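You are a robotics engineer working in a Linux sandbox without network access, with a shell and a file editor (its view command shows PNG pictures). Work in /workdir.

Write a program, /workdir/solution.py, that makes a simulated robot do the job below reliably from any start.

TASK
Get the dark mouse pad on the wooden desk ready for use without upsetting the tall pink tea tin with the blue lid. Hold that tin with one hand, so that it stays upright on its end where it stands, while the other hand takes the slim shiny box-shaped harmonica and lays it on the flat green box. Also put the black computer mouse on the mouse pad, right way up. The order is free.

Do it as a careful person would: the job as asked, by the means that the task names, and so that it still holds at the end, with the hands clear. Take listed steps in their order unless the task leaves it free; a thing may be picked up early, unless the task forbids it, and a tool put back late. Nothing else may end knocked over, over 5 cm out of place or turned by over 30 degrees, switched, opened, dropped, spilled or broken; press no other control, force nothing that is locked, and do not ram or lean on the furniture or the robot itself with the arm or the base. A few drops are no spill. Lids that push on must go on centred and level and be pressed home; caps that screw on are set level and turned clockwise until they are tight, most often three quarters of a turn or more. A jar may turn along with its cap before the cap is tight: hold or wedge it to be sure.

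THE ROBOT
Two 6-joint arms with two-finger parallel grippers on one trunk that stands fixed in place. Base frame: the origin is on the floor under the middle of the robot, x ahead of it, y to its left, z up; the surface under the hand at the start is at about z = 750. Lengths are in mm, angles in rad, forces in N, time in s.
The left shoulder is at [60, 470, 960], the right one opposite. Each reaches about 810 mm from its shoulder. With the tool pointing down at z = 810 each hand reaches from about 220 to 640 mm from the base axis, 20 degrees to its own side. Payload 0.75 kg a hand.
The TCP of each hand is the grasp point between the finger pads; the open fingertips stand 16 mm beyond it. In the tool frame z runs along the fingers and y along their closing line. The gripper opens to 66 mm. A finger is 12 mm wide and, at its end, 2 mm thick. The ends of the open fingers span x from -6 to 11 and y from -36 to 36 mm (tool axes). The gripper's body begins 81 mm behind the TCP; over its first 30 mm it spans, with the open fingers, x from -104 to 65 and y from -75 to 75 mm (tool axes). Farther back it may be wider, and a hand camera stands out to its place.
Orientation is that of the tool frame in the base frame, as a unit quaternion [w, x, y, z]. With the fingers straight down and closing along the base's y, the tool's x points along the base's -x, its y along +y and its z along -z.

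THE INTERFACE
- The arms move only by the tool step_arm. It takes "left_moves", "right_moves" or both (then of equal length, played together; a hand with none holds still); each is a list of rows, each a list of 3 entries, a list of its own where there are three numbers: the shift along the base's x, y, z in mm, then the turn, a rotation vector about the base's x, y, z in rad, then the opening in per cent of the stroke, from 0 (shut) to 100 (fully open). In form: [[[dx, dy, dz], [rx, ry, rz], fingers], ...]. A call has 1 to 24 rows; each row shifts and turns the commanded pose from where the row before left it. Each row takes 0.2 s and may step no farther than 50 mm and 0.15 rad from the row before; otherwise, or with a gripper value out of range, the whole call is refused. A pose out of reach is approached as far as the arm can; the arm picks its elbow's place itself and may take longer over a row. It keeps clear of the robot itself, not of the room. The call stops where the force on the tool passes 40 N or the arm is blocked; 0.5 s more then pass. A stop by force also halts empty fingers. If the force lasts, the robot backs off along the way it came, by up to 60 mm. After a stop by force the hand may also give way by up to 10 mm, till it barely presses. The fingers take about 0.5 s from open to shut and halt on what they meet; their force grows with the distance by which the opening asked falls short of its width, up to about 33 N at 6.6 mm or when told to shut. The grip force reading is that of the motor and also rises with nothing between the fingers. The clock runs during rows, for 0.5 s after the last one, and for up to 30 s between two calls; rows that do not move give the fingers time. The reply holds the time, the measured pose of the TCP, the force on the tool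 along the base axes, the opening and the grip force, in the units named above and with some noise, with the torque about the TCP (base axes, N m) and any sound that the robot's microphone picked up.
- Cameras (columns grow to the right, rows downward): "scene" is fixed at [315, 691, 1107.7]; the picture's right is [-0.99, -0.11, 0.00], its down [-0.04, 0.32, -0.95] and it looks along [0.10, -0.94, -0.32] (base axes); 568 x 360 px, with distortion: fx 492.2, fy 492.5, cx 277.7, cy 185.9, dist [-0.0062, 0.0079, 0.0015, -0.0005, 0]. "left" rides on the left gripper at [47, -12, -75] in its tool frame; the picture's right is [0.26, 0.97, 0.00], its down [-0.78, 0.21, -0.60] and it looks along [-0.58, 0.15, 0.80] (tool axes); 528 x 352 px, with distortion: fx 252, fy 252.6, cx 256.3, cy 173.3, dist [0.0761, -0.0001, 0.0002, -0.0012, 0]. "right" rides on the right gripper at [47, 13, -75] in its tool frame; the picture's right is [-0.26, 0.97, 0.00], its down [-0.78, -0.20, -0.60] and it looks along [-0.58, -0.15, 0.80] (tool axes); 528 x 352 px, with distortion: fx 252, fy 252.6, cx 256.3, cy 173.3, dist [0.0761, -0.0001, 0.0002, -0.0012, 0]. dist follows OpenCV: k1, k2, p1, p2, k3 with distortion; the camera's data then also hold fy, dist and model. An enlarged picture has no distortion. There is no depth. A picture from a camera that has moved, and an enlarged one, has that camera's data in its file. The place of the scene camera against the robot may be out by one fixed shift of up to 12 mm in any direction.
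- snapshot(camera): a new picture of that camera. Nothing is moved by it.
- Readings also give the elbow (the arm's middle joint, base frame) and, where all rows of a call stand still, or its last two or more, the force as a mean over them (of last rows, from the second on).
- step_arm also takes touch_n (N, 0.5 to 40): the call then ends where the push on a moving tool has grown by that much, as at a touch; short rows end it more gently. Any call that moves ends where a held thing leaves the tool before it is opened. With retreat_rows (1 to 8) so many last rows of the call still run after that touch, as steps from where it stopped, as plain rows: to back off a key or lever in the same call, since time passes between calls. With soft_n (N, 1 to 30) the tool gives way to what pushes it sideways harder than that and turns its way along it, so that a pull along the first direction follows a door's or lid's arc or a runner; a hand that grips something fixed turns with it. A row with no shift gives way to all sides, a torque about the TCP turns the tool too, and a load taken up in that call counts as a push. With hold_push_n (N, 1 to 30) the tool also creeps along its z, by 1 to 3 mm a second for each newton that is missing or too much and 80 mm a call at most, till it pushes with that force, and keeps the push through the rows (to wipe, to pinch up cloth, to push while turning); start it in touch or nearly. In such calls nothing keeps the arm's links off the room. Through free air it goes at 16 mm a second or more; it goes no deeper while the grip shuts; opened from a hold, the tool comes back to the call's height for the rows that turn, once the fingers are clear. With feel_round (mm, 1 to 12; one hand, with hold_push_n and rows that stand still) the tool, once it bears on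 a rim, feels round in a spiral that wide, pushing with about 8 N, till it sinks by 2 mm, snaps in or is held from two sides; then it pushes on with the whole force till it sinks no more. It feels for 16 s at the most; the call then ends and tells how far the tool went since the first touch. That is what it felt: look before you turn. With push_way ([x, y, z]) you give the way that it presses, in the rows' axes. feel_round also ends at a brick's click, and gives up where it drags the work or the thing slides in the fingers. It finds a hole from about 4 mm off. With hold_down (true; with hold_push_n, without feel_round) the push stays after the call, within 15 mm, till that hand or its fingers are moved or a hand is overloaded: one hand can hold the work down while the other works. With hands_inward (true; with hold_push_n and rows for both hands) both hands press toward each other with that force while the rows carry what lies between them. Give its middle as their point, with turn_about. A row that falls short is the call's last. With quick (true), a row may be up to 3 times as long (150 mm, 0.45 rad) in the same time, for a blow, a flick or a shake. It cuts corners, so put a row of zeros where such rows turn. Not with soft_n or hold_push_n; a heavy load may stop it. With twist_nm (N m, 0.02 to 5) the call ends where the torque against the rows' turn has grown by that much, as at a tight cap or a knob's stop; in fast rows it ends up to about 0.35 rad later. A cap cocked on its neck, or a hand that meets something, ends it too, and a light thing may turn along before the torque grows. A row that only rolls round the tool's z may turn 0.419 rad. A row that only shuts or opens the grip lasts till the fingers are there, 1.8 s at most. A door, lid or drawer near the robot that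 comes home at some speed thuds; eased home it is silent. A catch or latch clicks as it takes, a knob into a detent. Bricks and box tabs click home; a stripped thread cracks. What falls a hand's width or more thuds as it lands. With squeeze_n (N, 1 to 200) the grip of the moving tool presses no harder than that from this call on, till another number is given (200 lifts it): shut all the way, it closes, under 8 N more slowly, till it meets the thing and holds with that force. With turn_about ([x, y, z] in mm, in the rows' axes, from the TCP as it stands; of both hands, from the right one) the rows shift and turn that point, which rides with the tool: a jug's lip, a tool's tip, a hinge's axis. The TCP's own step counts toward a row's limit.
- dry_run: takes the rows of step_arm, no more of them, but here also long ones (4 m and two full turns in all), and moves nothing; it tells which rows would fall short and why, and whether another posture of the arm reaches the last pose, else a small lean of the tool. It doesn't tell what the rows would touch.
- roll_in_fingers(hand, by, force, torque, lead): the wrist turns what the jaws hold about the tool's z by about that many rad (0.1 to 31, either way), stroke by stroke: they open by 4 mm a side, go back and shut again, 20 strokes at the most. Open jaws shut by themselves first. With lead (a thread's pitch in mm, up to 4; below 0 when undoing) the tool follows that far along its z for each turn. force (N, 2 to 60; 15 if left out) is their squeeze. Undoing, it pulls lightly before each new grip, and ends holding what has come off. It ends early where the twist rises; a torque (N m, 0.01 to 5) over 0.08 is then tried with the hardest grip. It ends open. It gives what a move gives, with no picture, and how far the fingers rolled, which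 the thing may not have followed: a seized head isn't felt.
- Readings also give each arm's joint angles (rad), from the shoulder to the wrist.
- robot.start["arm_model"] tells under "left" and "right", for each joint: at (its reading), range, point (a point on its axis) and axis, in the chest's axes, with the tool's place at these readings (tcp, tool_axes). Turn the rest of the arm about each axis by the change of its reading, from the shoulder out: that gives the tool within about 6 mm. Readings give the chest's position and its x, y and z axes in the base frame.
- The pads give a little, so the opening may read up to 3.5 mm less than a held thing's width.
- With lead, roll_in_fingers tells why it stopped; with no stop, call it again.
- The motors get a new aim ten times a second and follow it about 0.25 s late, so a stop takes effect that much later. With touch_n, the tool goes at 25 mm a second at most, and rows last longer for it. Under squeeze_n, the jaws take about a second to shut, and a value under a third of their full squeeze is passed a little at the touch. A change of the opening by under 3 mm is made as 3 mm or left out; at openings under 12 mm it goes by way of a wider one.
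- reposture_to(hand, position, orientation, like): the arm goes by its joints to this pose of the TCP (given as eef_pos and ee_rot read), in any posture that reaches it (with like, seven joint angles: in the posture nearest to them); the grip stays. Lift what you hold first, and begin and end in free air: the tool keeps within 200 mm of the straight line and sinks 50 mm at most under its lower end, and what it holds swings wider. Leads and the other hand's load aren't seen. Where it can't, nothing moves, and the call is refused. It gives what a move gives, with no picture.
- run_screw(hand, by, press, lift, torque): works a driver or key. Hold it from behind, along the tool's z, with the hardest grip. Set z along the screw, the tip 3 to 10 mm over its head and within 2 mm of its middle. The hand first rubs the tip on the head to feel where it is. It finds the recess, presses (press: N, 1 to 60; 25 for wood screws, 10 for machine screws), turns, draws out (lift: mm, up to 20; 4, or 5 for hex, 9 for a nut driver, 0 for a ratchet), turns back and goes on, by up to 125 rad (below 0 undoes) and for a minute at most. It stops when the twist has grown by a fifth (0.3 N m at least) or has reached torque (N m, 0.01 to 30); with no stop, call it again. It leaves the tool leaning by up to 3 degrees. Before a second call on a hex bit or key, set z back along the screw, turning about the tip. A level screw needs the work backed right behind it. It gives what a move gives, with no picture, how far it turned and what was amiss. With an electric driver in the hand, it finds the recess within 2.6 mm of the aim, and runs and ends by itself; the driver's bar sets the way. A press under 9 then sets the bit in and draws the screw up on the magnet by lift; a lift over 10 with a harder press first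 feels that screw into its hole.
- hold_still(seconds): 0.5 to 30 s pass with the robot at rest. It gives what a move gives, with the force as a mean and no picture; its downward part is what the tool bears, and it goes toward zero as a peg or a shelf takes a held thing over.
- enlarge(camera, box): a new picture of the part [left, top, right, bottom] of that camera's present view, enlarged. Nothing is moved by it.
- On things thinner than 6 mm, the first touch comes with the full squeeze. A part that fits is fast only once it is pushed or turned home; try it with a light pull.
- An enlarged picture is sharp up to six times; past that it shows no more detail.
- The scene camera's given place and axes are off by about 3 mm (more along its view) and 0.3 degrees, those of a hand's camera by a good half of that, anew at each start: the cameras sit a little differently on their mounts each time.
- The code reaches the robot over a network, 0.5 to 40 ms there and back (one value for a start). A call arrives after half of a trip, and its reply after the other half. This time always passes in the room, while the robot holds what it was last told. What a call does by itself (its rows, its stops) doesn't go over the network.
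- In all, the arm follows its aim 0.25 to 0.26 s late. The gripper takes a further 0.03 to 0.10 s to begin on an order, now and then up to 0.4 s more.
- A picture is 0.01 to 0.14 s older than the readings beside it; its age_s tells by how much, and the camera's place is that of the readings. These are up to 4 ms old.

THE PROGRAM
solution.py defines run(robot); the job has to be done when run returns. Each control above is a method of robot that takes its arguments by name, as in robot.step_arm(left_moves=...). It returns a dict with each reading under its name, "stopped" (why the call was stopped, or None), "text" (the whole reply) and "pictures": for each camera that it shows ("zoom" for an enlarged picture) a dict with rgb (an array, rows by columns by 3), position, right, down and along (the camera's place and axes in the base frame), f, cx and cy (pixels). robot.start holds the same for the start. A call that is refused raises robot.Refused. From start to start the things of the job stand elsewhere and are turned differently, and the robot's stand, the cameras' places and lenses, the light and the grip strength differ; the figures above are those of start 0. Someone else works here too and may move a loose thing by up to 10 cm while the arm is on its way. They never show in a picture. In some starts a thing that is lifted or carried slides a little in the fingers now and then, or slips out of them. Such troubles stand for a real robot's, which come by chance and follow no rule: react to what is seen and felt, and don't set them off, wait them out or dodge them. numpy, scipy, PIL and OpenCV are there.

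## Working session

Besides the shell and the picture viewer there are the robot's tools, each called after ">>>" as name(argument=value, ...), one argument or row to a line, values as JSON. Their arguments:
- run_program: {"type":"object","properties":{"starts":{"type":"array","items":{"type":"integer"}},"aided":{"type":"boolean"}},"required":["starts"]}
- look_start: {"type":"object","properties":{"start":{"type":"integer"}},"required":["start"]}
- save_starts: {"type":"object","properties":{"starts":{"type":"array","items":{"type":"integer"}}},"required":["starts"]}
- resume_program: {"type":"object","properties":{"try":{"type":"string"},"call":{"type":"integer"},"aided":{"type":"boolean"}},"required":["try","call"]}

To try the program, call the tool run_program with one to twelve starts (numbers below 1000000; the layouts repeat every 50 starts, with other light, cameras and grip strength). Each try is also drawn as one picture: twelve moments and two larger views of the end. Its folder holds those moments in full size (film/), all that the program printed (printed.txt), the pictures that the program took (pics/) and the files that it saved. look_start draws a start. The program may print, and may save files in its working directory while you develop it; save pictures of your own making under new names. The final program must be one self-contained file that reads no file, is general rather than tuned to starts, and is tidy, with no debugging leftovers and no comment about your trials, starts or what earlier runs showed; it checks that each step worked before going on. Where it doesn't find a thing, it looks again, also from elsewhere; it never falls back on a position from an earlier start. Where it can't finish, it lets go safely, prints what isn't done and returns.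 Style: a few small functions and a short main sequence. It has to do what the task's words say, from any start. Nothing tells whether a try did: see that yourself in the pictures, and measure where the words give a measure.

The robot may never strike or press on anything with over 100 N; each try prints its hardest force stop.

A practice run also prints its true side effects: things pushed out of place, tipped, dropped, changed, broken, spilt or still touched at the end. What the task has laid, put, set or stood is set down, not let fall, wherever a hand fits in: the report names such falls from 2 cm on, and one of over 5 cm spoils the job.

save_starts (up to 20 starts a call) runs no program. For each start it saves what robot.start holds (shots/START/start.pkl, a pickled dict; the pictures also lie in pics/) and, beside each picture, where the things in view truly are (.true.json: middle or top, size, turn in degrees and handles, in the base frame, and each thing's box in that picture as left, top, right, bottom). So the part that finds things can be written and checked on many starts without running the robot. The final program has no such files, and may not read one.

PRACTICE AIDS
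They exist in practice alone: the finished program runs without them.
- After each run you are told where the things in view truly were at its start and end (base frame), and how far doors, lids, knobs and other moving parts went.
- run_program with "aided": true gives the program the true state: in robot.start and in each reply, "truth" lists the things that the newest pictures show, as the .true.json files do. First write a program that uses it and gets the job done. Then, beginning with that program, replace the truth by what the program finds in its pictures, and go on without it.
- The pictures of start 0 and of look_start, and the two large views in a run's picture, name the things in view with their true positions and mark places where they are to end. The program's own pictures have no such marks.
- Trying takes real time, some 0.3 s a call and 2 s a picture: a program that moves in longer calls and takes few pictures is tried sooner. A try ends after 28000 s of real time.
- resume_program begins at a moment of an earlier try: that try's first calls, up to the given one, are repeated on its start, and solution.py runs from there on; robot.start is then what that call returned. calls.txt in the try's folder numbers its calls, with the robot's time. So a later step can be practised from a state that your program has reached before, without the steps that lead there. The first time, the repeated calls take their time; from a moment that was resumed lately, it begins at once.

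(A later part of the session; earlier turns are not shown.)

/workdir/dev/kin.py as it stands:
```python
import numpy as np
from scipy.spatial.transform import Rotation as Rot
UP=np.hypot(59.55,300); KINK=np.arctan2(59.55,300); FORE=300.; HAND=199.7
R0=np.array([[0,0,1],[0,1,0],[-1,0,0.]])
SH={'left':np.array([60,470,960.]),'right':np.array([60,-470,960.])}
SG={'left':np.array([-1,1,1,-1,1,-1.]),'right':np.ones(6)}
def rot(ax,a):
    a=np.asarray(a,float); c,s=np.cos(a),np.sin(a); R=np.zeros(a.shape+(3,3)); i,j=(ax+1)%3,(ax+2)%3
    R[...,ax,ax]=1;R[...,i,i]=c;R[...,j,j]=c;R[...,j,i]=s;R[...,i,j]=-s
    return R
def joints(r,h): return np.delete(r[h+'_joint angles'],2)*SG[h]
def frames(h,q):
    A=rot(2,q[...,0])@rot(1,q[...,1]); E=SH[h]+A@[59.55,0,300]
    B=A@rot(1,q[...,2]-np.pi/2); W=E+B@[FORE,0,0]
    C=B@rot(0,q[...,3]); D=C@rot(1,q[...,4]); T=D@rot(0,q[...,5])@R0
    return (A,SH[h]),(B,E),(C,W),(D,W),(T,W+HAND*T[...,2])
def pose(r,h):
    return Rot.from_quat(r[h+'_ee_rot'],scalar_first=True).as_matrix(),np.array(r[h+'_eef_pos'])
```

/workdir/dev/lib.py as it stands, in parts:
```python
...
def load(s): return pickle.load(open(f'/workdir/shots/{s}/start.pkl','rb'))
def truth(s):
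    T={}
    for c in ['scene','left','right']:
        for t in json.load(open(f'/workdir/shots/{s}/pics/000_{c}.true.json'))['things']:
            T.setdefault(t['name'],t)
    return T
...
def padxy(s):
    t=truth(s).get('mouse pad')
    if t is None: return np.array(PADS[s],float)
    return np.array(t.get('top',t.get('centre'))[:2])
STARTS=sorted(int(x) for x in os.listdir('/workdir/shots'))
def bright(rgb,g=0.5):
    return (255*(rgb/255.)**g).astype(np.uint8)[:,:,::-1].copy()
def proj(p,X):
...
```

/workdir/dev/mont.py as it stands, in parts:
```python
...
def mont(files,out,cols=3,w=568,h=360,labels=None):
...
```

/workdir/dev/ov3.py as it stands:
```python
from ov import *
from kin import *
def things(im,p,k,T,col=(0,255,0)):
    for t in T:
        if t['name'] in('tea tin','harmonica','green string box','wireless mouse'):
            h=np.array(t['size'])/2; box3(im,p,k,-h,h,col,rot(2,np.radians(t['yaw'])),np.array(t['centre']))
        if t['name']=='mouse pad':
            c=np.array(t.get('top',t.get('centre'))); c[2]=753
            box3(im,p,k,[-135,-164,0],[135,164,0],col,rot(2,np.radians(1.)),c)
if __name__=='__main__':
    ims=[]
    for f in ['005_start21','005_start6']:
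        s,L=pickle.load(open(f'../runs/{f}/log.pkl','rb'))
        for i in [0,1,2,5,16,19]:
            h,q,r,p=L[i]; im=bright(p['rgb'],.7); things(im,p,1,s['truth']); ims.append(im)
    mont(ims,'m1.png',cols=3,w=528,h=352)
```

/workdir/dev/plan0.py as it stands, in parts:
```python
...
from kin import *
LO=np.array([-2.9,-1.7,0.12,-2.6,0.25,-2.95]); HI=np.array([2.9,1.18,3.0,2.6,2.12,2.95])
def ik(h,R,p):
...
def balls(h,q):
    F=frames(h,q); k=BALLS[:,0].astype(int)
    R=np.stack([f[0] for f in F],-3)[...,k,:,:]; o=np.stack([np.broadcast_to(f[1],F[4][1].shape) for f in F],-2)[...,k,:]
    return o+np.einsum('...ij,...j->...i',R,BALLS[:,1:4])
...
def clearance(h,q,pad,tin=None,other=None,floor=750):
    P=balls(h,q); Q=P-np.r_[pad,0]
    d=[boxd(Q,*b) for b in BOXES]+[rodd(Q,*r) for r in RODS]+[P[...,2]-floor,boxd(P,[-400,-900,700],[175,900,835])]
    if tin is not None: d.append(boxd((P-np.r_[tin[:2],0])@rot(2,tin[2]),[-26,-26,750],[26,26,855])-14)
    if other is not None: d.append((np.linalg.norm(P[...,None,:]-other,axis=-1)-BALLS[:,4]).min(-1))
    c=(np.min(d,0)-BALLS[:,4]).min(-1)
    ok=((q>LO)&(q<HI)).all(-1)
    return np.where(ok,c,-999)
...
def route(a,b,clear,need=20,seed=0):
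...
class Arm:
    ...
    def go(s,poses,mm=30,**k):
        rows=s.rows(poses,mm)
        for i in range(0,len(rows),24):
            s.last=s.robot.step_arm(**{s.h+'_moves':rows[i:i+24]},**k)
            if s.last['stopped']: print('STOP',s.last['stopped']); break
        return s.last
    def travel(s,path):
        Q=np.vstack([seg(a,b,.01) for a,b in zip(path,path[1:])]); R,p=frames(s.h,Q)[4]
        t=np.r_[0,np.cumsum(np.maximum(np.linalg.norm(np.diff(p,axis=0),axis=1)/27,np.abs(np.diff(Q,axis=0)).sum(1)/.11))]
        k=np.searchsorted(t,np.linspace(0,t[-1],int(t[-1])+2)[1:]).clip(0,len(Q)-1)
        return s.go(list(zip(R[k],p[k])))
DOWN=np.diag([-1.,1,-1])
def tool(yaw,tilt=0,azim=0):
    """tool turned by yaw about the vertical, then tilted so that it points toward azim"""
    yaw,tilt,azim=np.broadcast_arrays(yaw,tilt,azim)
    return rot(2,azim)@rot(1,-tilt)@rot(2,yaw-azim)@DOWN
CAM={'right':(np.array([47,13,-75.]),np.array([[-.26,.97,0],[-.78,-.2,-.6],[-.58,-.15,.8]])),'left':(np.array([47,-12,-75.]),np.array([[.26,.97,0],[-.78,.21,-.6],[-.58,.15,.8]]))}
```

View /workdir/dev/m1.png

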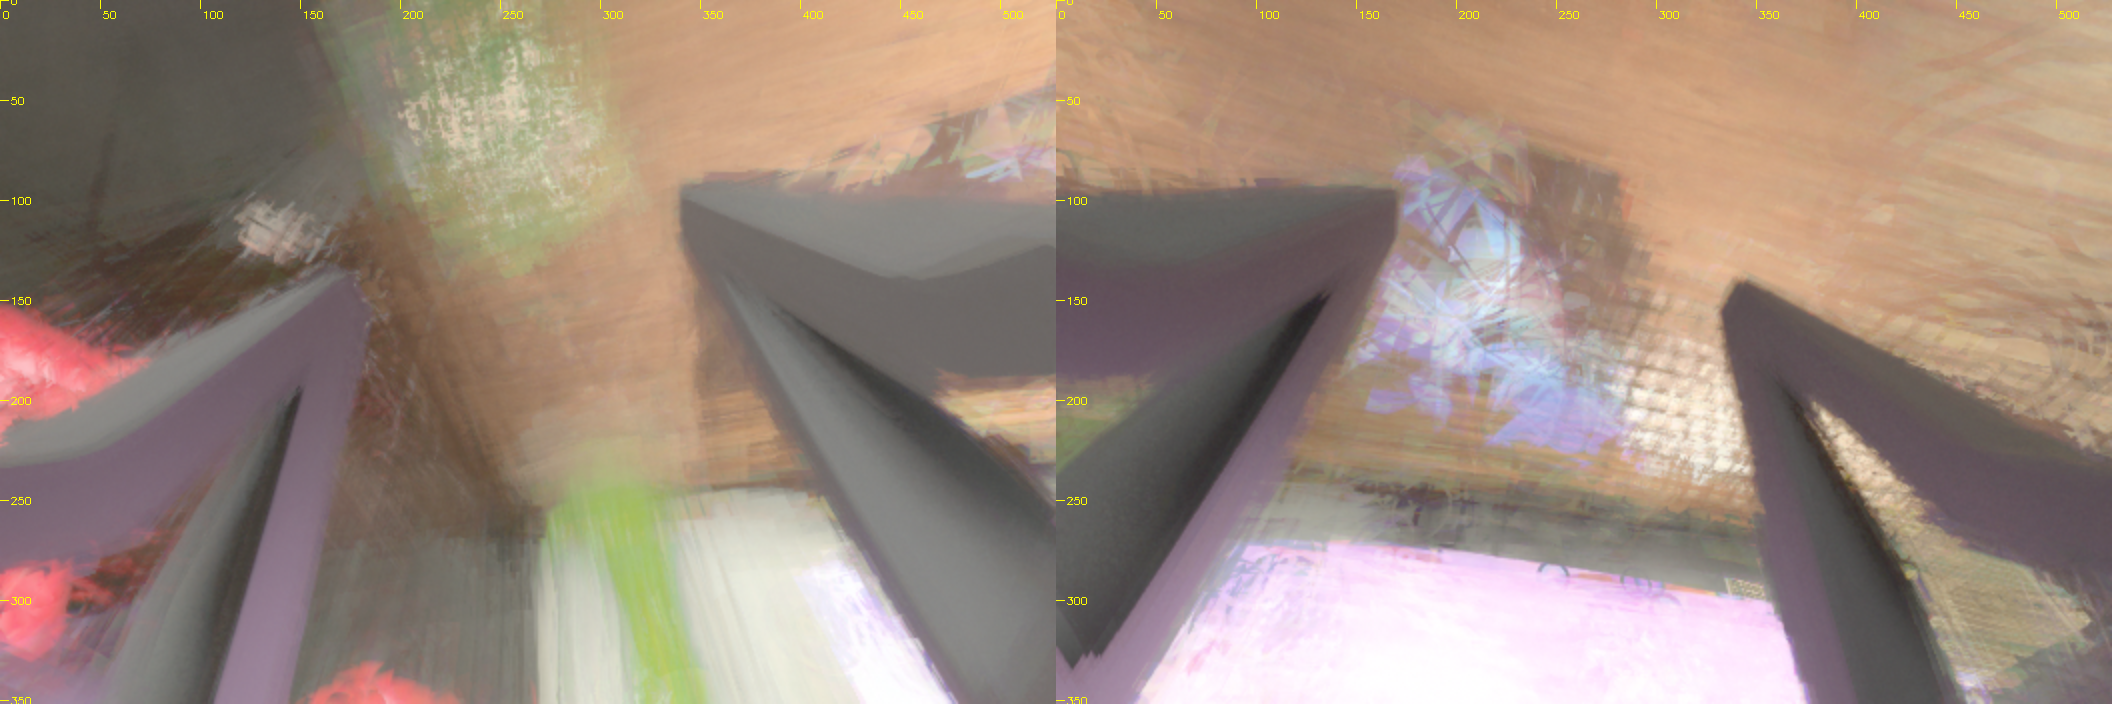

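```bash
cd /workdir/dev; cat > fit0.py <<'E'
from ov3 import *
from scipy.optimize import least_squares
np.set_printoptions(precision=2,suppress=True,linewidth=200)
FING={'right':[[(0,200),(170,122),(194,140),(160,352),(0,352)],[(328,80),(528,80),(528,352),(465,352),(330,125)]],
      'left':[[(0,82),(182,82),(182,125),(50,352),(0,352)],[(342,128),(528,215),(528,352),(350,352),(322,150)]]}
def mask(h,closed):
    m=np.ones((352,528),np.uint8)
    if closed: cv2.fillPoly(m,[np.array([(0,200),(120,130),(250,100),(420,110),(528,170),(528,352),(0,352)])],0)
    else:
        for P in FING[h]: cv2.fillPoly(m,[np.array(P)],0)
    return m
def moved(p,R,X,x):
    """tool rotated by x[:3] (deg, base axes) about the TCP X and shifted by x[3:]"""
    D=Rot.from_rotvec(np.radians(x[:3])).as_matrix(); q=dict(p)
    q['position']=X+D@(p['position']-X)+x[3:]
    for k in('right','down','along'): q[k]=D@p[k]
    return q
def rect(c,hx,hy,yaw,z,step=8,gap=12):
    P=[];N=[]
    for n,a,b in(((1,0),hx,hy),((-1,0),hx,hy),((0,1),hy,hx),((0,-1),hy,hx)):
        n=np.array(n,float);t=np.array([-n[1],n[0]])
        for s in np.arange(-b+gap,b-gap+.1,step): P.append(n*a+t*s);N.append(n)
    R=rot(2,yaw)[:2,:2]; P=np.array(P)@R.T+c[:2];N=np.array(N)@R.T
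    return np.c_[P,np.full(len(P),z)],np.c_[N,np.zeros(len(P))]
def samp(im,uv):
    s=uv.shape[:-1]; u=uv.reshape(-1,s[-1],2).astype(np.float32)
    return cv2.remap(im,u,None,cv2.INTER_LINEAR,borderMode=cv2.BORDER_CONSTANT,borderValue=0).reshape(s+im.shape[2:])
def fitpose(h,r,p,T,closed):
    R,X=pose(r,h); m=mask(h,closed).astype(np.float32)
    T={t['name']:t for t in T}; c=np.array(T['mouse pad'].get('top',T['mouse pad'].get('centre')))
    P,N=rect(c,135,164,np.radians(PY),752)
    b=T['green string box']; P2,N2=rect(np.array(b['centre']),52.5,52.5,np.radians(b['yaw']),758,5,6)
    rgb=p['rgb'].astype(np.float32); f=np.log(np.maximum(rgb[...,0]-.6*rgb[...,2],0)+10); g=-np.clip((rgb[...,1]-rgb[...,0])/(rgb[...,1]+rgb[...,0]+10),-.25,.1)*4
    K=np.r_[np.zeros(len(P)),np.ones(len(P2))].astype(bool); P=np.vstack([P,P2]);N=np.vstack([N,N2])
    def score(x,d,F):
        q=moved(p,R,X,x); u,z=proj(q,P); n=proj(q,P+N)[0]-u; n/=np.linalg.norm(n,axis=1)[:,None]
        uv=np.stack([u+d*n,u-d*n]); v=samp(F,uv); ok=(v[...,2].min(0)>.99)&(z>50)
        e=np.where(K,v[0,:,1]-v[1,:,1],v[0,:,0]-v[1,:,0])
        return (np.clip(e,-.5,.8)*ok).sum()-.5*((x/[3,3,3,6,6,6])**2).sum()*.5
    rng=np.random.default_rng(0); x=np.zeros(6); C=np.diag([3,3,3,6,6,6.])**2
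    for d in [10,10,10,7,7,7,5,5,5,3,3,3,3,2,2,2,2,1.5,1.5,1.5,1.2,1.2,1.2,1.2,1.2,1.2]:
        F=np.dstack([cv2.GaussianBlur(f,(0,0),d*.6),cv2.GaussianBlur(g,(0,0),d*.6),m])
        S=rng.multivariate_normal(x,C,200); sc=np.array([score(s,d,F) for s in S]); E=S[np.argsort(-sc)[:25]]
        C=.35*C+.65*((E-x).T@(E-x)/len(E)); x=E.mean(0)
    return x,score(x,1.2,F)
PY=0.7
if __name__=='__main__':
  for f in sys.argv[1:]:
    s,L=pickle.load(open(f'../runs/{f}/log.pkl','rb')); out=[];ims=[]
    for i,(h,q,r,p) in enumerate(L):
        x,sc=fitpose(h,r,p,s['truth'],r[h+'_grip_width']<30); out.append(x); R,X=pose(r,h); q=joints(r,h)
        F=frames(h,q); ax=np.array([F[1][0][:,1],F[1][0][:,0],F[2][0][:,1],F[3][0][:,0]])
        print(h[0],i,q,'rot',x[:3],'pos',x[3:],'j456',np.linalg.solve(ax[1:].T,x[:3]),int(sc))
        im=bright(p['rgb'],.7); things(im,moved(p,R,X,x),1,s['truth']); ims.append(im)
    pickle.dump(out,open(f'../runs/{f}/fit.pkl','wb')); mont(ims,f'fit_{f}.png',cols=6,w=330,h=220)
E
python3 fit0.py 005_start21 > a.txt & python3 fit0.py 005_start6 > b.txt; wait; cat a.txt b.txt
```

```text
r 0 [ 0.97  0.72  0.78 -0.18  1.41 -0.66] rot [-3.6  -3.88 -4.77] pos [-5.51 -0.19  8.59] j456 [-6.25  1.52  4.19] 29
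r 1 [ 1.31  0.82  0.76 -0.67  1.52 -0.49] rot [ 1.62 -4.41  0.18] pos [-10.03  -1.14   4.06] j456 [-3.91 -2.23  1.56] 15
r 2 [ 1.28  0.87  0.63 -0.68  1.28 -2.79] rot [ 5.97 -2.37  1.5 ] pos [-10.91  -9.89  14.03] j456 [-1.3  -5.94  2.95] 68
r 3 [ 1.23  0.87  0.63 -0.51  1.31 -1.53] rot [ 4.55 -2.24  0.2 ] pos [-7.05  0.18  5.47] j456 [-1.17 -4.51  2.33] 19
r 4 [ 1.16  0.76  1.   -0.47  0.96 -2.26] rot [ 4.04 -0.62  1.44] pos [-8.32  6.65  7.66] j456 [ 0.48 -4.25  0.46] 16
r 5 [ 1.09  0.65  1.21 -0.37  0.77 -3.06] rot [ 2.71 -1.79  1.95] pos [-9.75  6.12  7.76] j456 [-0.38 -3.66 -0.69] 17
r 6 [ 1.27  1.16  0.26 -0.65  1.49 -1.27] rot [ 3.93 -0.42  0.79] pos [-2.63 -5.97  8.26] j456 [ 0.73 -3.49  1.82] 26
r 7 [ 1.3   0.58  1.42 -0.8   0.77 -2.97] rot [ 1.37 -1.88  2.43] pos [-15.95  -0.03   1.85] j456 [-2.53 -2.42  0.27] 11
r 8 [ 1.16  0.84  0.93 -0.46  0.92 -1.88] rot [1.74 2.4  1.34] pos [-3.2   0.27  2.18] j456 [ 3.64 -1.42 -1.76] 15
r 9 [ 1.1   0.72  1.33 -0.61  0.45 -3.05] rot [ 2.58 -0.81  2.94] pos [-17.94   1.23   7.85] j456 [ 0.64 -3.8  -1.77] 12
r 10 [ 1.13  0.88  0.81 -0.25  1.2   0.6 ] rot [ 2.45  1.05 -0.32] pos [ 9.39 -1.81 -5.52] j456 [ 1.82 -1.68  0.56] 19
r 11 [ 1.24  1.07  0.55 -0.63  1.33 -0.61] rot [ 2.32 -4.33  0.97] pos [-12.76  -2.2    3.49] j456 [-3.75 -3.39  1.52] 7
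r 12 [ 0.98  0.71  1.44  0.33  0.18 -3.08] rot [3.32 1.14 0.75] pos [-9.9  -0.19  4.72] j456 [ 17.    -1.34 -15.3 ] 20
r 13 [ 1.26  1.21  0.27 -0.61  1.4  -0.55] rot [ 6.54 -3.96 -2.21] pos [-11.48  -0.11   6.63] j456 [-2.97 -4.95  6.01] 11
r 14 [ 1.22  0.86  0.85 -0.52  1.28 -0.05] rot [ 1.89 -4.48 -6.62] pos [-10.26  -2.71   6.33] j456 [-4.91  0.57  8.1 ] 14
r 15 [ 1.17  1.13  0.24 -0.3   1.6   0.37] rot [ 4.73 -5.56 -0.03] pos [-7.88  3.81  3.75] j456 [-3.19 -6.41  1.34] 22
l 16 [-0.55  0.28  1.44 -0.26  1.04 -2.09] rot [-0.64  1.21 -0.11] pos [-0.19 -0.6   1.69] j456 [-1.2   0.75  0.1 ] 30
l 17 [-0.82  0.16  1.67  0.15  1.1   0.44] rot [-3.69  2.01  0.09] pos [ 1.82 -9.43  3.33] j456 [-4.24 -1.45  0.81] 15
l 18 [-0.71  0.32  1.45 -0.19  1.22 -0.25] rot [-0.48  1.14  0.19] pos [-0.16 -1.56  0.29] j456 [-1.09  0.55 -0.08] 57
l 19 [-0.46  0.64  0.87 -0.38  1.7   0.21] rot [ 0.09 -0.28  0.19] pos [-7.   -2.67 10.96] j456 [ 0.2  -0.26 -0.08] 53
l 20 [-0.82  0.33  1.34  0.24  1.28  1.45] rot [0.44 0.83 0.48] pos [-4.82 -7.23 -1.8 ] j456 [-0.29  0.97 -0.23] 71
l 21 [-0.76  0.73  0.54 -0.09  1.58 -2.37] rot [-0.17  1.54 -0.34] pos [-1.4   0.96  1.53] j456 [-1.23  1.   -0.11] 20
l 22 [-0.84  0.81  0.64  0.2   1.5  -2.67] rot [-3.05  1.19  0.91] pos [-2.54 -9.39  1.66] j456 [-2.68 -1.18 -1.54] 28
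l 23 [-0.6   0.49  1.06 -0.05  1.57  0.83] rot [-1.9   1.27  0.09] pos [-0.86 -1.78  1.05] j456 [-2.29 -0.03 -0.12] 16
r 0 [ 1.22  0.93  0.55 -0.66  1.55 -0.61] rot [-2.3   1.82 -5.68] pos [-3.32  0.28 10.08] j456 [0.36 5.71 2.84] 22
r 1 [ 1.2   1.07  0.29 -0.62  1.36 -2.96] rot [-0.99  2.29 -2.38] pos [ 4.64 -0.13 -3.59] j456 [0.99 3.   1.18] 14
r 2 [ 0.98  1.13  0.03 -0.37  1.76 -1.32] rot [-2.32  1.14 -1.71] pos [-0.07 -0.51 -1.02] j456 [-0.92  2.91  0.41] 22
r 3 [ 1.01  1.13  0.06 -0.17  1.65  0.81] rot [-2.98  1.61 -2.04] pos [ 1.9   2.74 -7.54] j456 [-0.86  3.65  1.22] 10
r 4 [ 1.05  1.11  0.16 -0.27  1.66  0.5 ] rot [-0.4   1.4  -2.05] pos [ 2.51 -5.7  -1.26] j456 [0.52 1.6  1.91] 25
r 5 [ 1.05  1.11  0.13 -0.27  1.67  0.5 ] rot [-1.72 -0.13 -1.52] pos [-0.13  0.94 -0.3 ] j456 [-1.33  1.68  0.72] 15
r 6 [ 1.05  1.13  0.03 -0.21  1.51  2.43] rot [ 2.06  3.81 -1.56] pos [  8.32 -22.93  -5.05] j456 [3.16 0.75 3.07] 54
r 7 [ 1.07  1.04  0.33 -0.22  1.61 -0.11] rot [-0.53  1.57 -2.  ] pos [ 3.79 -4.45 -0.58] j456 [0.77 1.67 1.87] 18
r 8 [ 0.99  0.59  0.99 -0.07  1.33  0.27] rot [-2.3  -0.1  -3.77] pos [ -1.24   4.5  -11.33] j456 [-2.23  2.13  3.76] 24
r 9 [0.95 0.59 1.06 0.18 1.   1.46] rot [-2.78  1.91 -3.12] pos [-0.9  -2.23  3.13] j456 [-2.12  2.75  4.36] 15
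r 10 [0.91 0.7  0.98 0.06 1.07 0.71] rot [-1.48  2.56 -2.49] pos [ 3.74 -0.28  2.87] j456 [0.   2.61 2.85] 18
r 11 [ 1.18  0.76  1.03 -0.75  0.88  3.06] rot [ 0.82  1.85 -2.32] pos [ 5.6   1.11 -2.32] j456 [1.36 1.2  1.76] 7
r 12 [0.8  0.62 0.88 0.25 1.42 0.31] rot [-4.14  0.99 -2.22] pos [-1.6  12.59 -2.46] j456 [-2.77  3.03  2.94] 33
r 13 [ 0.97  0.58  1.23 -0.18  0.71  2.09] rot [ 1.35  2.26 -1.69] pos [ 3.24  1.   -2.13] j456 [1.84 0.34 1.48] 7
r 14 [ 0.99  0.52  1.11 -0.23  1.3  -0.33] rot [-2.31  4.64 -2.53] pos [15.12  4.92  0.83] j456 [2.4  4.89 1.36] 26
r 15 [ 1.03  0.67  1.11 -0.41  1.02 -0.84] rot [-0.82  1.4  -2.09] pos [ 3.01  0.98 -1.42] j456 [0.5  2.06 1.35] 8
l 16 [-0.41  0.64  1.06 -0.63  1.21 -1.38] rot [ 1.09 -0.04  1.48] pos [ 8.61 -5.   -0.93] j456 [ 1.39 -0.62 -1.63] 31
l 17 [-1.15  0.43  1.41  0.78  1.32  0.75] rot [ 2.42 -2.   -0.62] pos [-7.61  0.21  3.35] j456 [2.66 1.1  0.88] 11
l 18 [-0.4   0.39  1.36 -0.25  1.29  0.89] rot [ 0.71 -2.37  1.17] pos [ 0.44 -2.5   1.88] j456 [ 1.6  -2.21 -0.97] 24
l 19 [-0.94  0.52  1.3   0.29  1.04 -1.66] rot [-2.73 -1.84 -0.88] pos [-1.11 -3.86  3.18] j456 [ 0.15 -3.4  -0.11] 17
l 20 [-0.72  0.38  1.49  0.21  1.01  0.53] rot [-1.83 -1.96 -1.16] pos [0.71 0.83 5.09] j456 [-0.08 -2.86  0.64] 18
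l 21 [-0.74  0.4   1.15  0.31  1.3   1.68] rot [-2.04 -2.24 -0.72] pos [-0.39 -1.93  4.85] j456 [ 0.06 -3.1  -0.25] 13
l 22 [-0.61  0.41  1.32 -0.18  1.21 -0.36] rot [-0.98 -3.28 -0.61] pos [-1.19 -0.41 -2.15] j456 [ 0.78 -3.12  1.09] 18
l 23 [-0.47  0.59  1.15 -0.48  1.02 -1.73] rot [-1.   -1.19  1.94] pos [ 1.69  1.01 -2.73] j456 [-0.08 -2.2  -1.11] 11
```

View /workdir/dev/fit_005_start21.png

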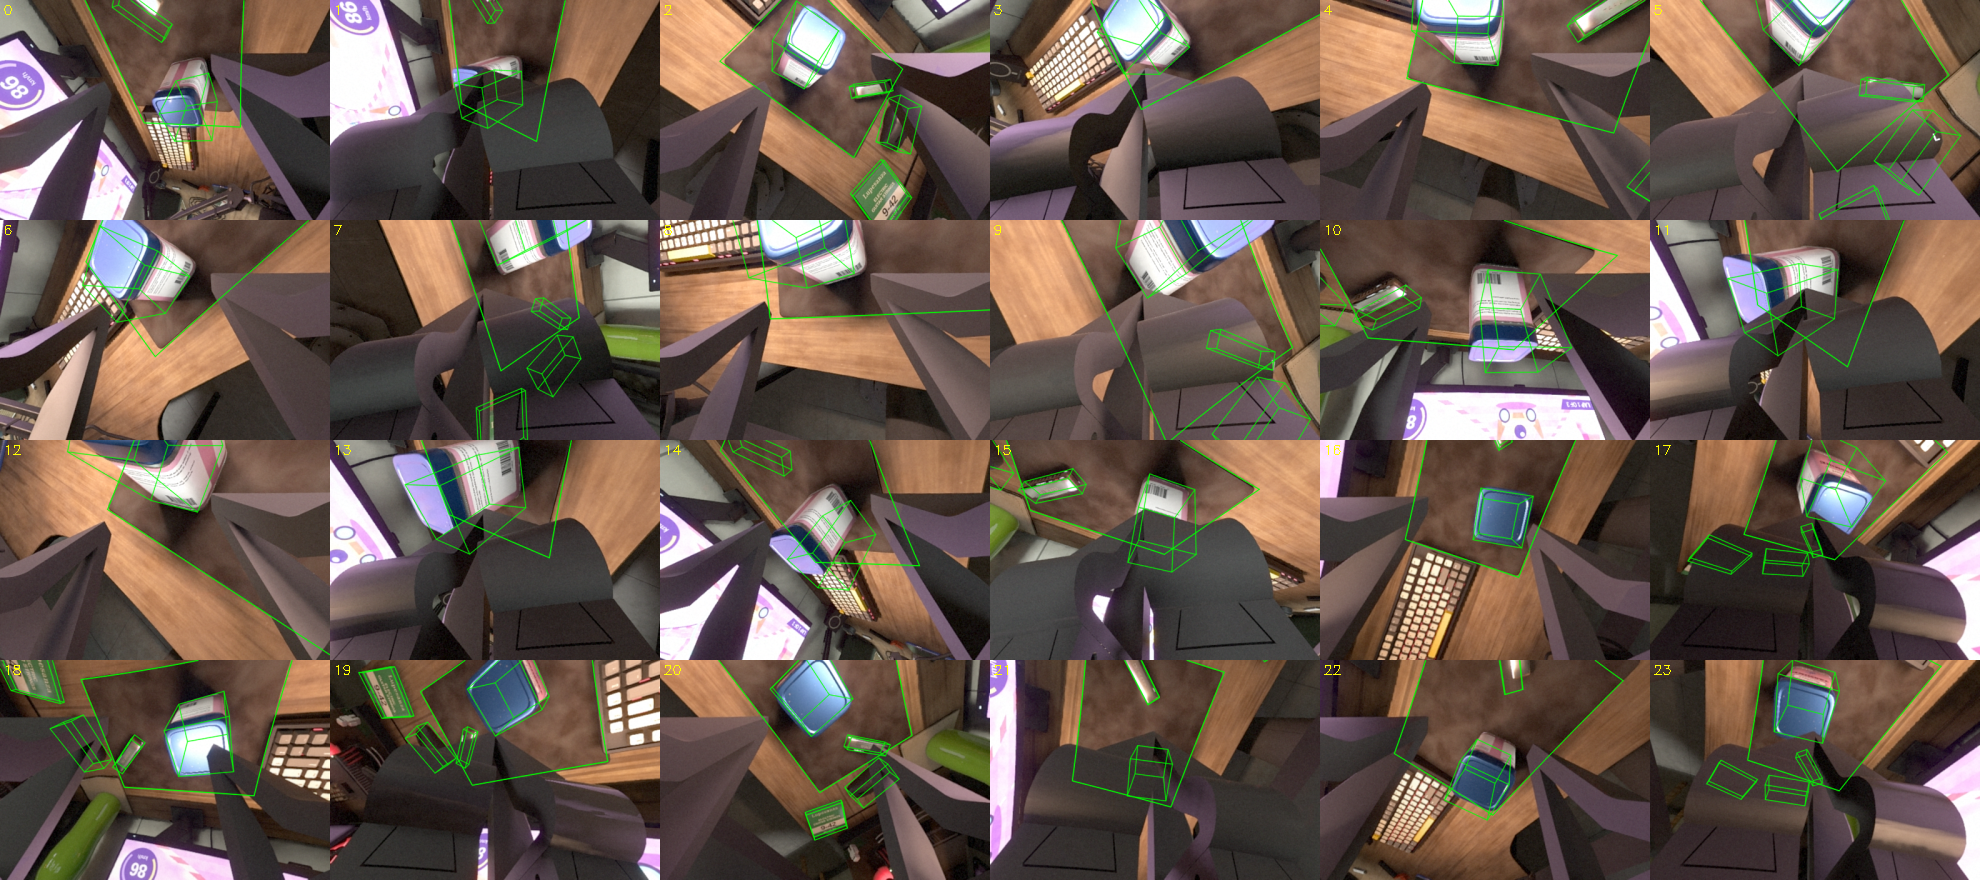

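```bash
cd /workdir/dev; sed -i 's/^LO=np.array(\[-2.9,-1.7,0.12/LO=np.array([-2.9,-1.7,0.55/' plan0.py; cat > feas.py <<'E'
from plan0 import *
from lib import *
np.set_printoptions(precision=2,suppress=True,linewidth=200)
def grasps(c,yaw,pit,rol):
    F,P,Rr=[a.ravel() for a in np.meshgrid([0,np.pi],np.radians(pit),np.radians(rol))]
    # long axis along yaw
    R=rot(2,yaw)@rot(0,Rr)@rot(1,P)@rot(2,F)@DOWN
    return R,np.broadcast_to(c,(len(R),3)),np.degrees(np.c_[F,P,Rr])
if __name__=='__main__':
  for s in STARTS:
    T=truth(s); pad=padxy(s); tin=np.r_[T['tea tin']['centre'][:2],np.radians(T['tea tin']['yaw'])]
    m=T['wireless mouse']; yaw=np.radians(m['yaw']+90); c=np.array(m['centre'])-25*np.array([np.cos(yaw),np.sin(yaw),0]); c[2]=774
    out='%2d mouse %s yaw %4d'%(s,np.array(m['centre'][:2])-pad,m['yaw'])
    for rl in (0,10,20):
        R,p,par=grasps(c,yaw,np.arange(-55,56,5),np.unique([-rl,0,rl])); q=ik('right',R,p); cl=clearance('right',q,pad,tin,None,700)
        sc=np.minimum(cl,30)-np.abs(par[:,1])*.1; i=np.argmax(sc); out+=' |%4d %s q3 %.2f'%(cl[i],par[i].astype(int),q[i,2])
    m=T['harmonica']; yaw=np.radians(m['yaw']); c=np.array(m['centre']); c[2]=772; out+='  HAR'
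    for rl in (0,15,30):
        R,p,par=grasps(c,yaw,np.arange(-60,61,5),np.unique([-rl,0,rl])); q=ik('right',R,p); cl=clearance('right',q,pad,tin,None,700)
        sc=np.minimum(cl,30)-np.abs(par[:,1])*.1+np.minimum(np.nan_to_num(q[:,2]),.9)*30; i=np.argmax(sc); out+=' |%4d %s q3 %.2f'%(cl[i],par[i].astype(int),q[i,2])
    print(out)
E
python3 feas.py | sed 's/  */ /g'
```

```text
 0 mouse [ -18. -232.] yaw -45 | -5 [ 0 14 0] q3 0.80 | 14 [ 0 10 -10] q3 1.03 | 32 [ 0 0 -20] q3 1.31 HAR |-999 [0 0 0] q3 nan |-999 [ 0 0 -14] q3 nan |-999 [ 0 0 -29] q3 nan
 1 mouse [ -25. -249.] yaw 167 | -17 [ 0 -10 0] q3 0.89 | 0 [ 0 -10 10] q3 1.06 | 17 [ 0 -10 20] q3 1.19 HAR |-999 [0 0 0] q3 nan | 26 [ 0 0 -14] q3 0.99 | 37 [ 0 0 -29] q3 1.33
 3 mouse [ -67. -238.] yaw 177 | 16 [ 0 -29 0] q3 0.65 | 29 [ 0 -10 10] q3 1.29 | 31 [180 0 20] q3 1.56 HAR |-999 [ 0 59 0] q3 0.84 | 33 [ 0 50 -14] q3 0.97 | 35 [180 59 -29] q3 1.13
 4 mouse [ -6. -233.] yaw 67 | 29 [ 0 50 0] q3 1.15 | 32 [ 0 50 10] q3 0.98 | 29 [ 0 50 0] q3 1.15 HAR |-999 [ 0 -55 0] q3 0.62 | 46 [ 0 -29 14] q3 0.92 | 30 [ 0 -14 29] q3 1.13
 5 mouse [ -28. -239.] yaw 136 | -22 [180 5 0] q3 1.18 | -6 [180 5 10] q3 1.20 | 12 [180 5 20] q3 1.21 HAR | 26 [0 5 0] q3 0.55 | 46 [ 0 0 14] q3 0.89 | 39 [ 0 0 29] q3 1.16
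 6 mouse [ 20. -241.] yaw 95 | 7 [ 0 55 0] q3 1.44 | 20 [ 0 55 10] q3 1.38 | 30 [ 0 50 20] q3 1.24 HAR | 52 [ 0 -20 0] q3 0.94 | 46 [ 0 -10 -14] q3 0.99 | 39 [ 0 0 -29] q3 0.97
 7 mouse [ 9. -253.] yaw -66 | -29 [ 0 -29 0] q3 1.78 | -10 [180 -35 -10] q3 1.80 | 6 [ 0 -25 -20] q3 1.62 HAR |-999 [0 0 0] q3 nan |-999 [ 0 0 -14] q3 nan |-999 [ 0 -45 29] q3 0.27
10 mouse [ -18. -241.] yaw 14 | 0 [ 0 40 0] q3 0.75 | 13 [ 0 45 -10] q3 0.89 | 25 [ 0 50 -20] q3 0.95 HAR | 29 [ 0 -35 0] q3 1.20 | 30 [ 0 -29 -14] q3 1.09 | 37 [180 -29 -29] q3 1.06
11 mouse [ 51. -236.] yaw 4 | -51 [0 5 0] q3 0.66 | -32 [ 0 14 -10] q3 0.80 | -17 [ 0 20 -20] q3 0.96 HAR |-999 [0 0 0] q3 nan |-999 [ 0 59 -14] q3 0.57 |-999 [ 0 50 -29] q3 0.78
12 mouse [ 10. -236.] yaw -55 | -26 [0 5 0] q3 0.61 | -9 [ 0 5 -10] q3 0.61 | 11 [ 0 -10 -20] q3 1.12 HAR |-999 [0 0 0] q3 nan |-999 [ 0 0 -14] q3 nan | 9 [ 0 29 -29] q3 0.73
13 mouse [ 47. -240.] yaw 177 | -75 [ 0 35 0] q3 0.72 | -42 [ 0 14 10] q3 0.69 | -7 [ 0 0 20] q3 0.66 HAR | 34 [ 0 25 0] q3 0.84 | 46 [ 0 5 14] q3 0.97 | 39 [ 0 0 29] q3 1.20
14 mouse [ -30. -235.] yaw -177 | -3 [ 0 -20 0] q3 0.70 | 19 [ 0 -29 10] q3 0.69 | 29 [ 0 -10 20] q3 1.31 HAR | 39 [ 0 25 0] q3 0.98 | 47 [ 0 14 14] q3 0.98 | 39 [180 5 29] q3 0.92
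15 mouse [ 8. -259.] yaw 61 | 25 [180 55 0] q3 0.87 | 25 [180 55 0] q3 0.87 | 25 [180 55 0] q3 0.87 HAR |-999 [ 0 -59 0] q3 0.46 |-999 [ 0 -59 14] q3 0.74 |-999 [ 0 -55 29] q3 0.88
16 mouse [ 27. -260.] yaw 35 | 10 [ 0 55 0] q3 1.13 | 15 [ 0 55 -10] q3 1.27 | 17 [ 0 55 -20] q3 1.38 HAR | 30 [ 0 20 0] q3 1.12 | 30 [ 0 20 0] q3 1.12 | 30 [ 0 20 0] q3 1.12
17 mouse [ 31. -234.] yaw 17 | -34 [ 0 20 0] q3 0.63 | -14 [ 0 35 -10] q3 0.72 | 0 [ 0 40 -20] q3 0.87 HAR |-999 [0 0 0] q3 nan |-999 [ 0 0 -14] q3 nan | 26 [ 0 0 29] q3 0.65
18 mouse [ 11. -235.] yaw -32 | -59 [ 0 -5 0] q3 0.74 | -38 [ 0 0 -10] q3 0.63 | -21 [ 0 0 -20] q3 0.72 HAR |-999 [ 0 59 0] q3 0.77 |-999 [ 0 59 14] q3 0.84 |-999 [ 0 59 29] q3 0.88
19 mouse [ -26. -239.] yaw -172 | 1 [ 0 -25 0] q3 0.65 | 20 [ 0 -29 10] q3 0.81 | 30 [ 0 -14 20] q3 1.28 HAR |-999 [0 0 0] q3 nan | 30 [ 0 0 -14] q3 0.90 | 39 [ 0 0 -29] q3 1.27
20 mouse [ 67. -241.] yaw 177 |-999 [0 0 0] q3 nan | -65 [ 0 25 10] q3 0.67 | -30 [ 0 10 20] q3 0.72 HAR |-999 [0 0 0] q3 nan |-999 [ 0 0 -14] q3 nan |-999 [ 0 0 -29] q3 nan
21 mouse [ -5. -215.] yaw 103 | 16 [ 0 55 0] q3 1.69 | 29 [ 0 55 10] q3 1.64 | 31 [ 0 40 20] q3 1.40 HAR |-999 [0 0 0] q3 nan |-999 [ 0 0 14] q3 0.54 | 32 [ 0 -25 29] q3 0.98
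22 mouse [ -26. -267.] yaw -88 | -6 [180 -20 0] q3 1.53 | 10 [180 -14 -10] q3 1.35 | 23 [180 -10 -20] q3 1.12 HAR |-999 [ 0 -50 0] q3 0.72 | 46 [ 0 -14 -14] q3 0.90 | 39 [ 0 0 -29] q3 1.06
23 mouse [ 27. -256.] yaw 94 | -10 [ 0 55 0] q3 1.66 | 2 [ 0 55 10] q3 1.59 | 12 [ 0 55 20] q3 1.52 HAR | -15 [ 0 20 0] q3 0.65 | 31 [ 0 0 14] q3 0.72 | 39 [ 0 0 29] q3 1.08
26 mouse [ -24. -267.] yaw -67 | -29 [ 0 -14 0] q3 1.72 | -8 [180 -20 -10] q3 1.75 | 9 [180 -14 -20] q3 1.62 HAR |-999 [0 0 0] q3 nan |-999 [ 0 0 -14] q3 nan | 31 [ 0 29 -29] q3 0.76
27 mouse [ 12. -216.] yaw -77 | 22 [180 -55 0] q3 1.83 | 29 [ 0 -40 -10] q3 1.65 | 32 [ 0 -25 -20] q3 1.35 HAR |-999 [0 0 0] q3 nan |-999 [ 0 0 -14] q3 nan |-999 [ 0 -45 29] q3 0.68
28 mouse [ 7. -257.] yaw -52 | -41 [0 5 0] q3 1.16 | -24 [ 0 5 -10] q3 1.17 | -9 [ 0 -10 -20] q3 1.48 HAR | 39 [180 45 0] q3 0.77 | 37 [ 0 50 14] q3 0.87 | 31 [ 0 55 -29] q3 0.92
29 mouse [ 29. -268.] yaw -89 | -6 [180 -40 0] q3 1.74 | 6 [180 -40 -10] q3 1.65 | 20 [180 -40 -20] q3 1.56 HAR |-999 [0 0 0] q3 nan |-999 [ 0 0 -14] q3 nan |-999 [ 0 0 -29] q3 nan
30 mouse [ 33. -260.] yaw 100 | -20 [ 0 55 0] q3 1.69 | -11 [ 0 55 10] q3 1.64 | 1 [ 0 55 20] q3 1.58 HAR | 39 [ 0 -10 0] q3 0.97 | 46 [ 0 -5 -14] q3 0.97 | 39 [ 0 0 -29] q3 0.93
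31 mouse [ 40. -270.] yaw -172 | -27 [0 0 0] q3 0.59 | 1 [ 0 -20 10] q3 0.66 | 21 [ 0 -29 20] q3 0.76 HAR | 24 [180 -20 0] q3 0.92 | 30 [ 0 -20 -14] q3 1.26 | 30 [ 0 -5 -29] q3 1.38
32 mouse [ 2. -272.] yaw 52 | 16 [180 55 0] q3 1.34 | 16 [180 55 10] q3 1.21 | 16 [180 55 0] q3 1.34 HAR |-999 [0 0 0] q3 nan |-999 [ 0 0 -14] q3 nan |-999 [ 0 25 -29] q3 0.56
33 mouse [ 0. -272.] yaw 74 | 7 [180 55 0] q3 1.22 | 11 [180 45 10] q3 1.01 | 17 [ 0 45 20] q3 0.80 HAR | 57 [ 0 -55 0] q3 0.89 | 47 [ 0 -40 14] q3 0.95 | 36 [ 0 -29 29] q3 1.03
34 mouse [ 60. -255.] yaw 172 | -81 [ 0 20 0] q3 0.67 | -55 [ 0 10 10] q3 0.70 | -35 [ 0 0 20] q3 0.67 HAR |-999 [ 0 -59 0] q3 0.88 | 47 [ 0 -45 14] q3 0.91 | 39 [ 0 -35 29] q3 0.95
35 mouse [ -34. -263.] yaw 113 | -26 [ 0 29 0] q3 1.73 | -4 [ 0 35 10] q3 1.76 | 13 [ 0 29 20] q3 1.64 HAR | 50 [ 0 14 0] q3 0.97 | 46 [ 0 5 14] q3 0.93 | 39 [180 0 29] q3 0.97
36 mouse [ -12. -281.] yaw 73 | 0 [180 55 0] q3 1.50 | 3 [180 45 10] q3 1.33 | 8 [ 0 45 20] q3 1.19 HAR |-999 [0 0 0] q3 nan |-999 [ 0 14 -14] q3 0.44 | 37 [ 0 5 -29] q3 1.00
37 mouse [ 24. -261.] yaw 86 | 5 [180 55 0] q3 1.42 | 15 [ 0 55 10] q3 1.34 | 26 [ 0 55 20] q3 1.25 HAR |-999 [ 0 -5 0] q3 0.43 | 46 [ 0 0 14] q3 1.05 | 39 [ 0 0 29] q3 1.38
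38 mouse [ -24. -232.] yaw 125 | -15 [180 14 0] q3 1.08 | 4 [180 14 10] q3 1.07 | 25 [ 0 5 20] q3 0.71 HAR | 55 [ 0 -40 0] q3 0.94 | 35 [ 0 -25 14] q3 0.97 | 55 [ 0 -40 0] q3 0.94
39 mouse [ 23. -274.] yaw -61 | -50 [ 0 -5 0] q3 1.36 | -33 [ 0 -20 -10] q3 1.62 | -18 [ 0 0 -20] q3 1.20 HAR | 44 [180 -5 0] q3 1.00 | 43 [ 0 0 -14] q3 0.93 | 39 [ 0 0 -29] q3 0.97
```

```bash
cd /workdir/dev; python3 - <<'E'
import re
s=open('plan0.py').read()
s=s.replace("""            if s.last['stopped']: print('STOP',s.last['stopped']); break
""","""            if s.last['stopped']:
                print('STOP',s.last['stopped'][:90],np.round(joints(s.last,s.h),2),s.last[s.h+'_wrist_force']); s.R,s.p=pose(s.last,s.h); break
""")
open('plan0.py','w').write(s)
E
cat > /workdir/solution.py <<'E'
import numpy as np, pickle, sys
sys.path.insert(0,'/workdir/dev')
from plan0 import *
from lib import proj
np.set_printoptions(precision=2,suppress=True,linewidth=200)
def run(robot):
    s=robot.start; T={t['name']:t for t in s['truth']}
    pad=np.array(T['mouse pad'].get('top',T['mouse pad'].get('centre'))[:2]); tin=np.r_[T['tea tin']['centre'][:2],np.radians(T['tea tin']['yaw'])]
    A={h:Arm(robot,h) for h in SH}; log=[]; zooms=[]; rng=np.random.default_rng(1)
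    def go(h,q):
        o='left' if h=='right' else 'right'; ob=balls(o,A[o].q())
        for k in range(3):
            path=route(A[h].q(),q,lambda q:clearance(h,q,pad,tin,ob,790),25)
            if path is None: print('no path'); return False
            if not A[h].travel(path)['stopped']: return True
    p=s['pictures']['scene']
    def zoom(X,half):
        uv,z=proj(p,np.array(X,float)); h=half*p['f']/z[0]; w=h*568/360
        u,v=uv[0]; u=np.clip(u,w,568-w); v=np.clip(v,h,360-h)
        return robot.enlarge(camera='scene',box=[int(u-w),int(v-h),int(u+w),int(v+h)])['pictures']['zoom']
    go('left',np.array([.2,-.7,2.1,0,1.6,0.]))
    if p['along'][2]<-.9:
        go('right',np.array([1.5,-.9,2.2,0,1.6,0.]))
        for v in range(80,320,55):
            for u in range(110,500,90):
                zooms.append(robot.enlarge(camera='scene',box=[u,v,u+114,v+72])['pictures']['zoom'])
    else:
        X=np.array([400,-30,930.]); v=X+[0,0,70]-p['position']; v/=np.linalg.norm(v)
        z=np.array([0,0,-1.]); z-=v*(v@z); z/=np.linalg.norm(z); w=np.cross(z,v)
        for R,g in((np.c_[-v,-w,z],100),(np.c_[w,-v,z],100),(np.c_[-v,-w,z],0)):
            A['right'].grip=g; q=ik('right',R,X); print(q,clearance('right',q,pad,tin)); go('right',q); r=robot.hold_still(seconds=.5)
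            zooms.append((r,zoom(X-R[:,2]*90,135),zoom(X-R[:,2]*40,70)))
    A['right'].grip=100
    h='right'; ob=balls('left',A['left'].q()); k=0
    while k<22:
        R=tool(rng.uniform(-3.2,3.2),rng.uniform(0,.9),rng.uniform(-1.5,2)); c,ax=CAM[h]
        look=R@(ax[2]-.3*ax[1]); look/=np.linalg.norm(look)
        if look[2]>-.7: continue
        X=np.r_[pad+[rng.uniform(-130,50),rng.uniform(-250,0)],753]-look*rng.uniform(200,380)-R@c
        q=ik(h,R,X)
        if not (clearance(h,q,pad,tin,ob,790)>25 and q[2]>.7): continue
        if not go(h,q): continue
        k+=1; r=robot.hold_still(seconds=.5); pic=robot.snapshot(camera=h)['pictures'][h]
        Rm,pm=pose(r,h); print(q,'dp',np.round(pm-X,1),'dq',np.round(np.degrees(joints(r,h)-q),1),r[h+'_mean force'])
        log.append((h,q,r,pic))
    pickle.dump((s,log),open('log.pkl','wb')); pickle.dump(zooms,open('zooms.pkl','wb'))
E
```

```text
(no output)
```

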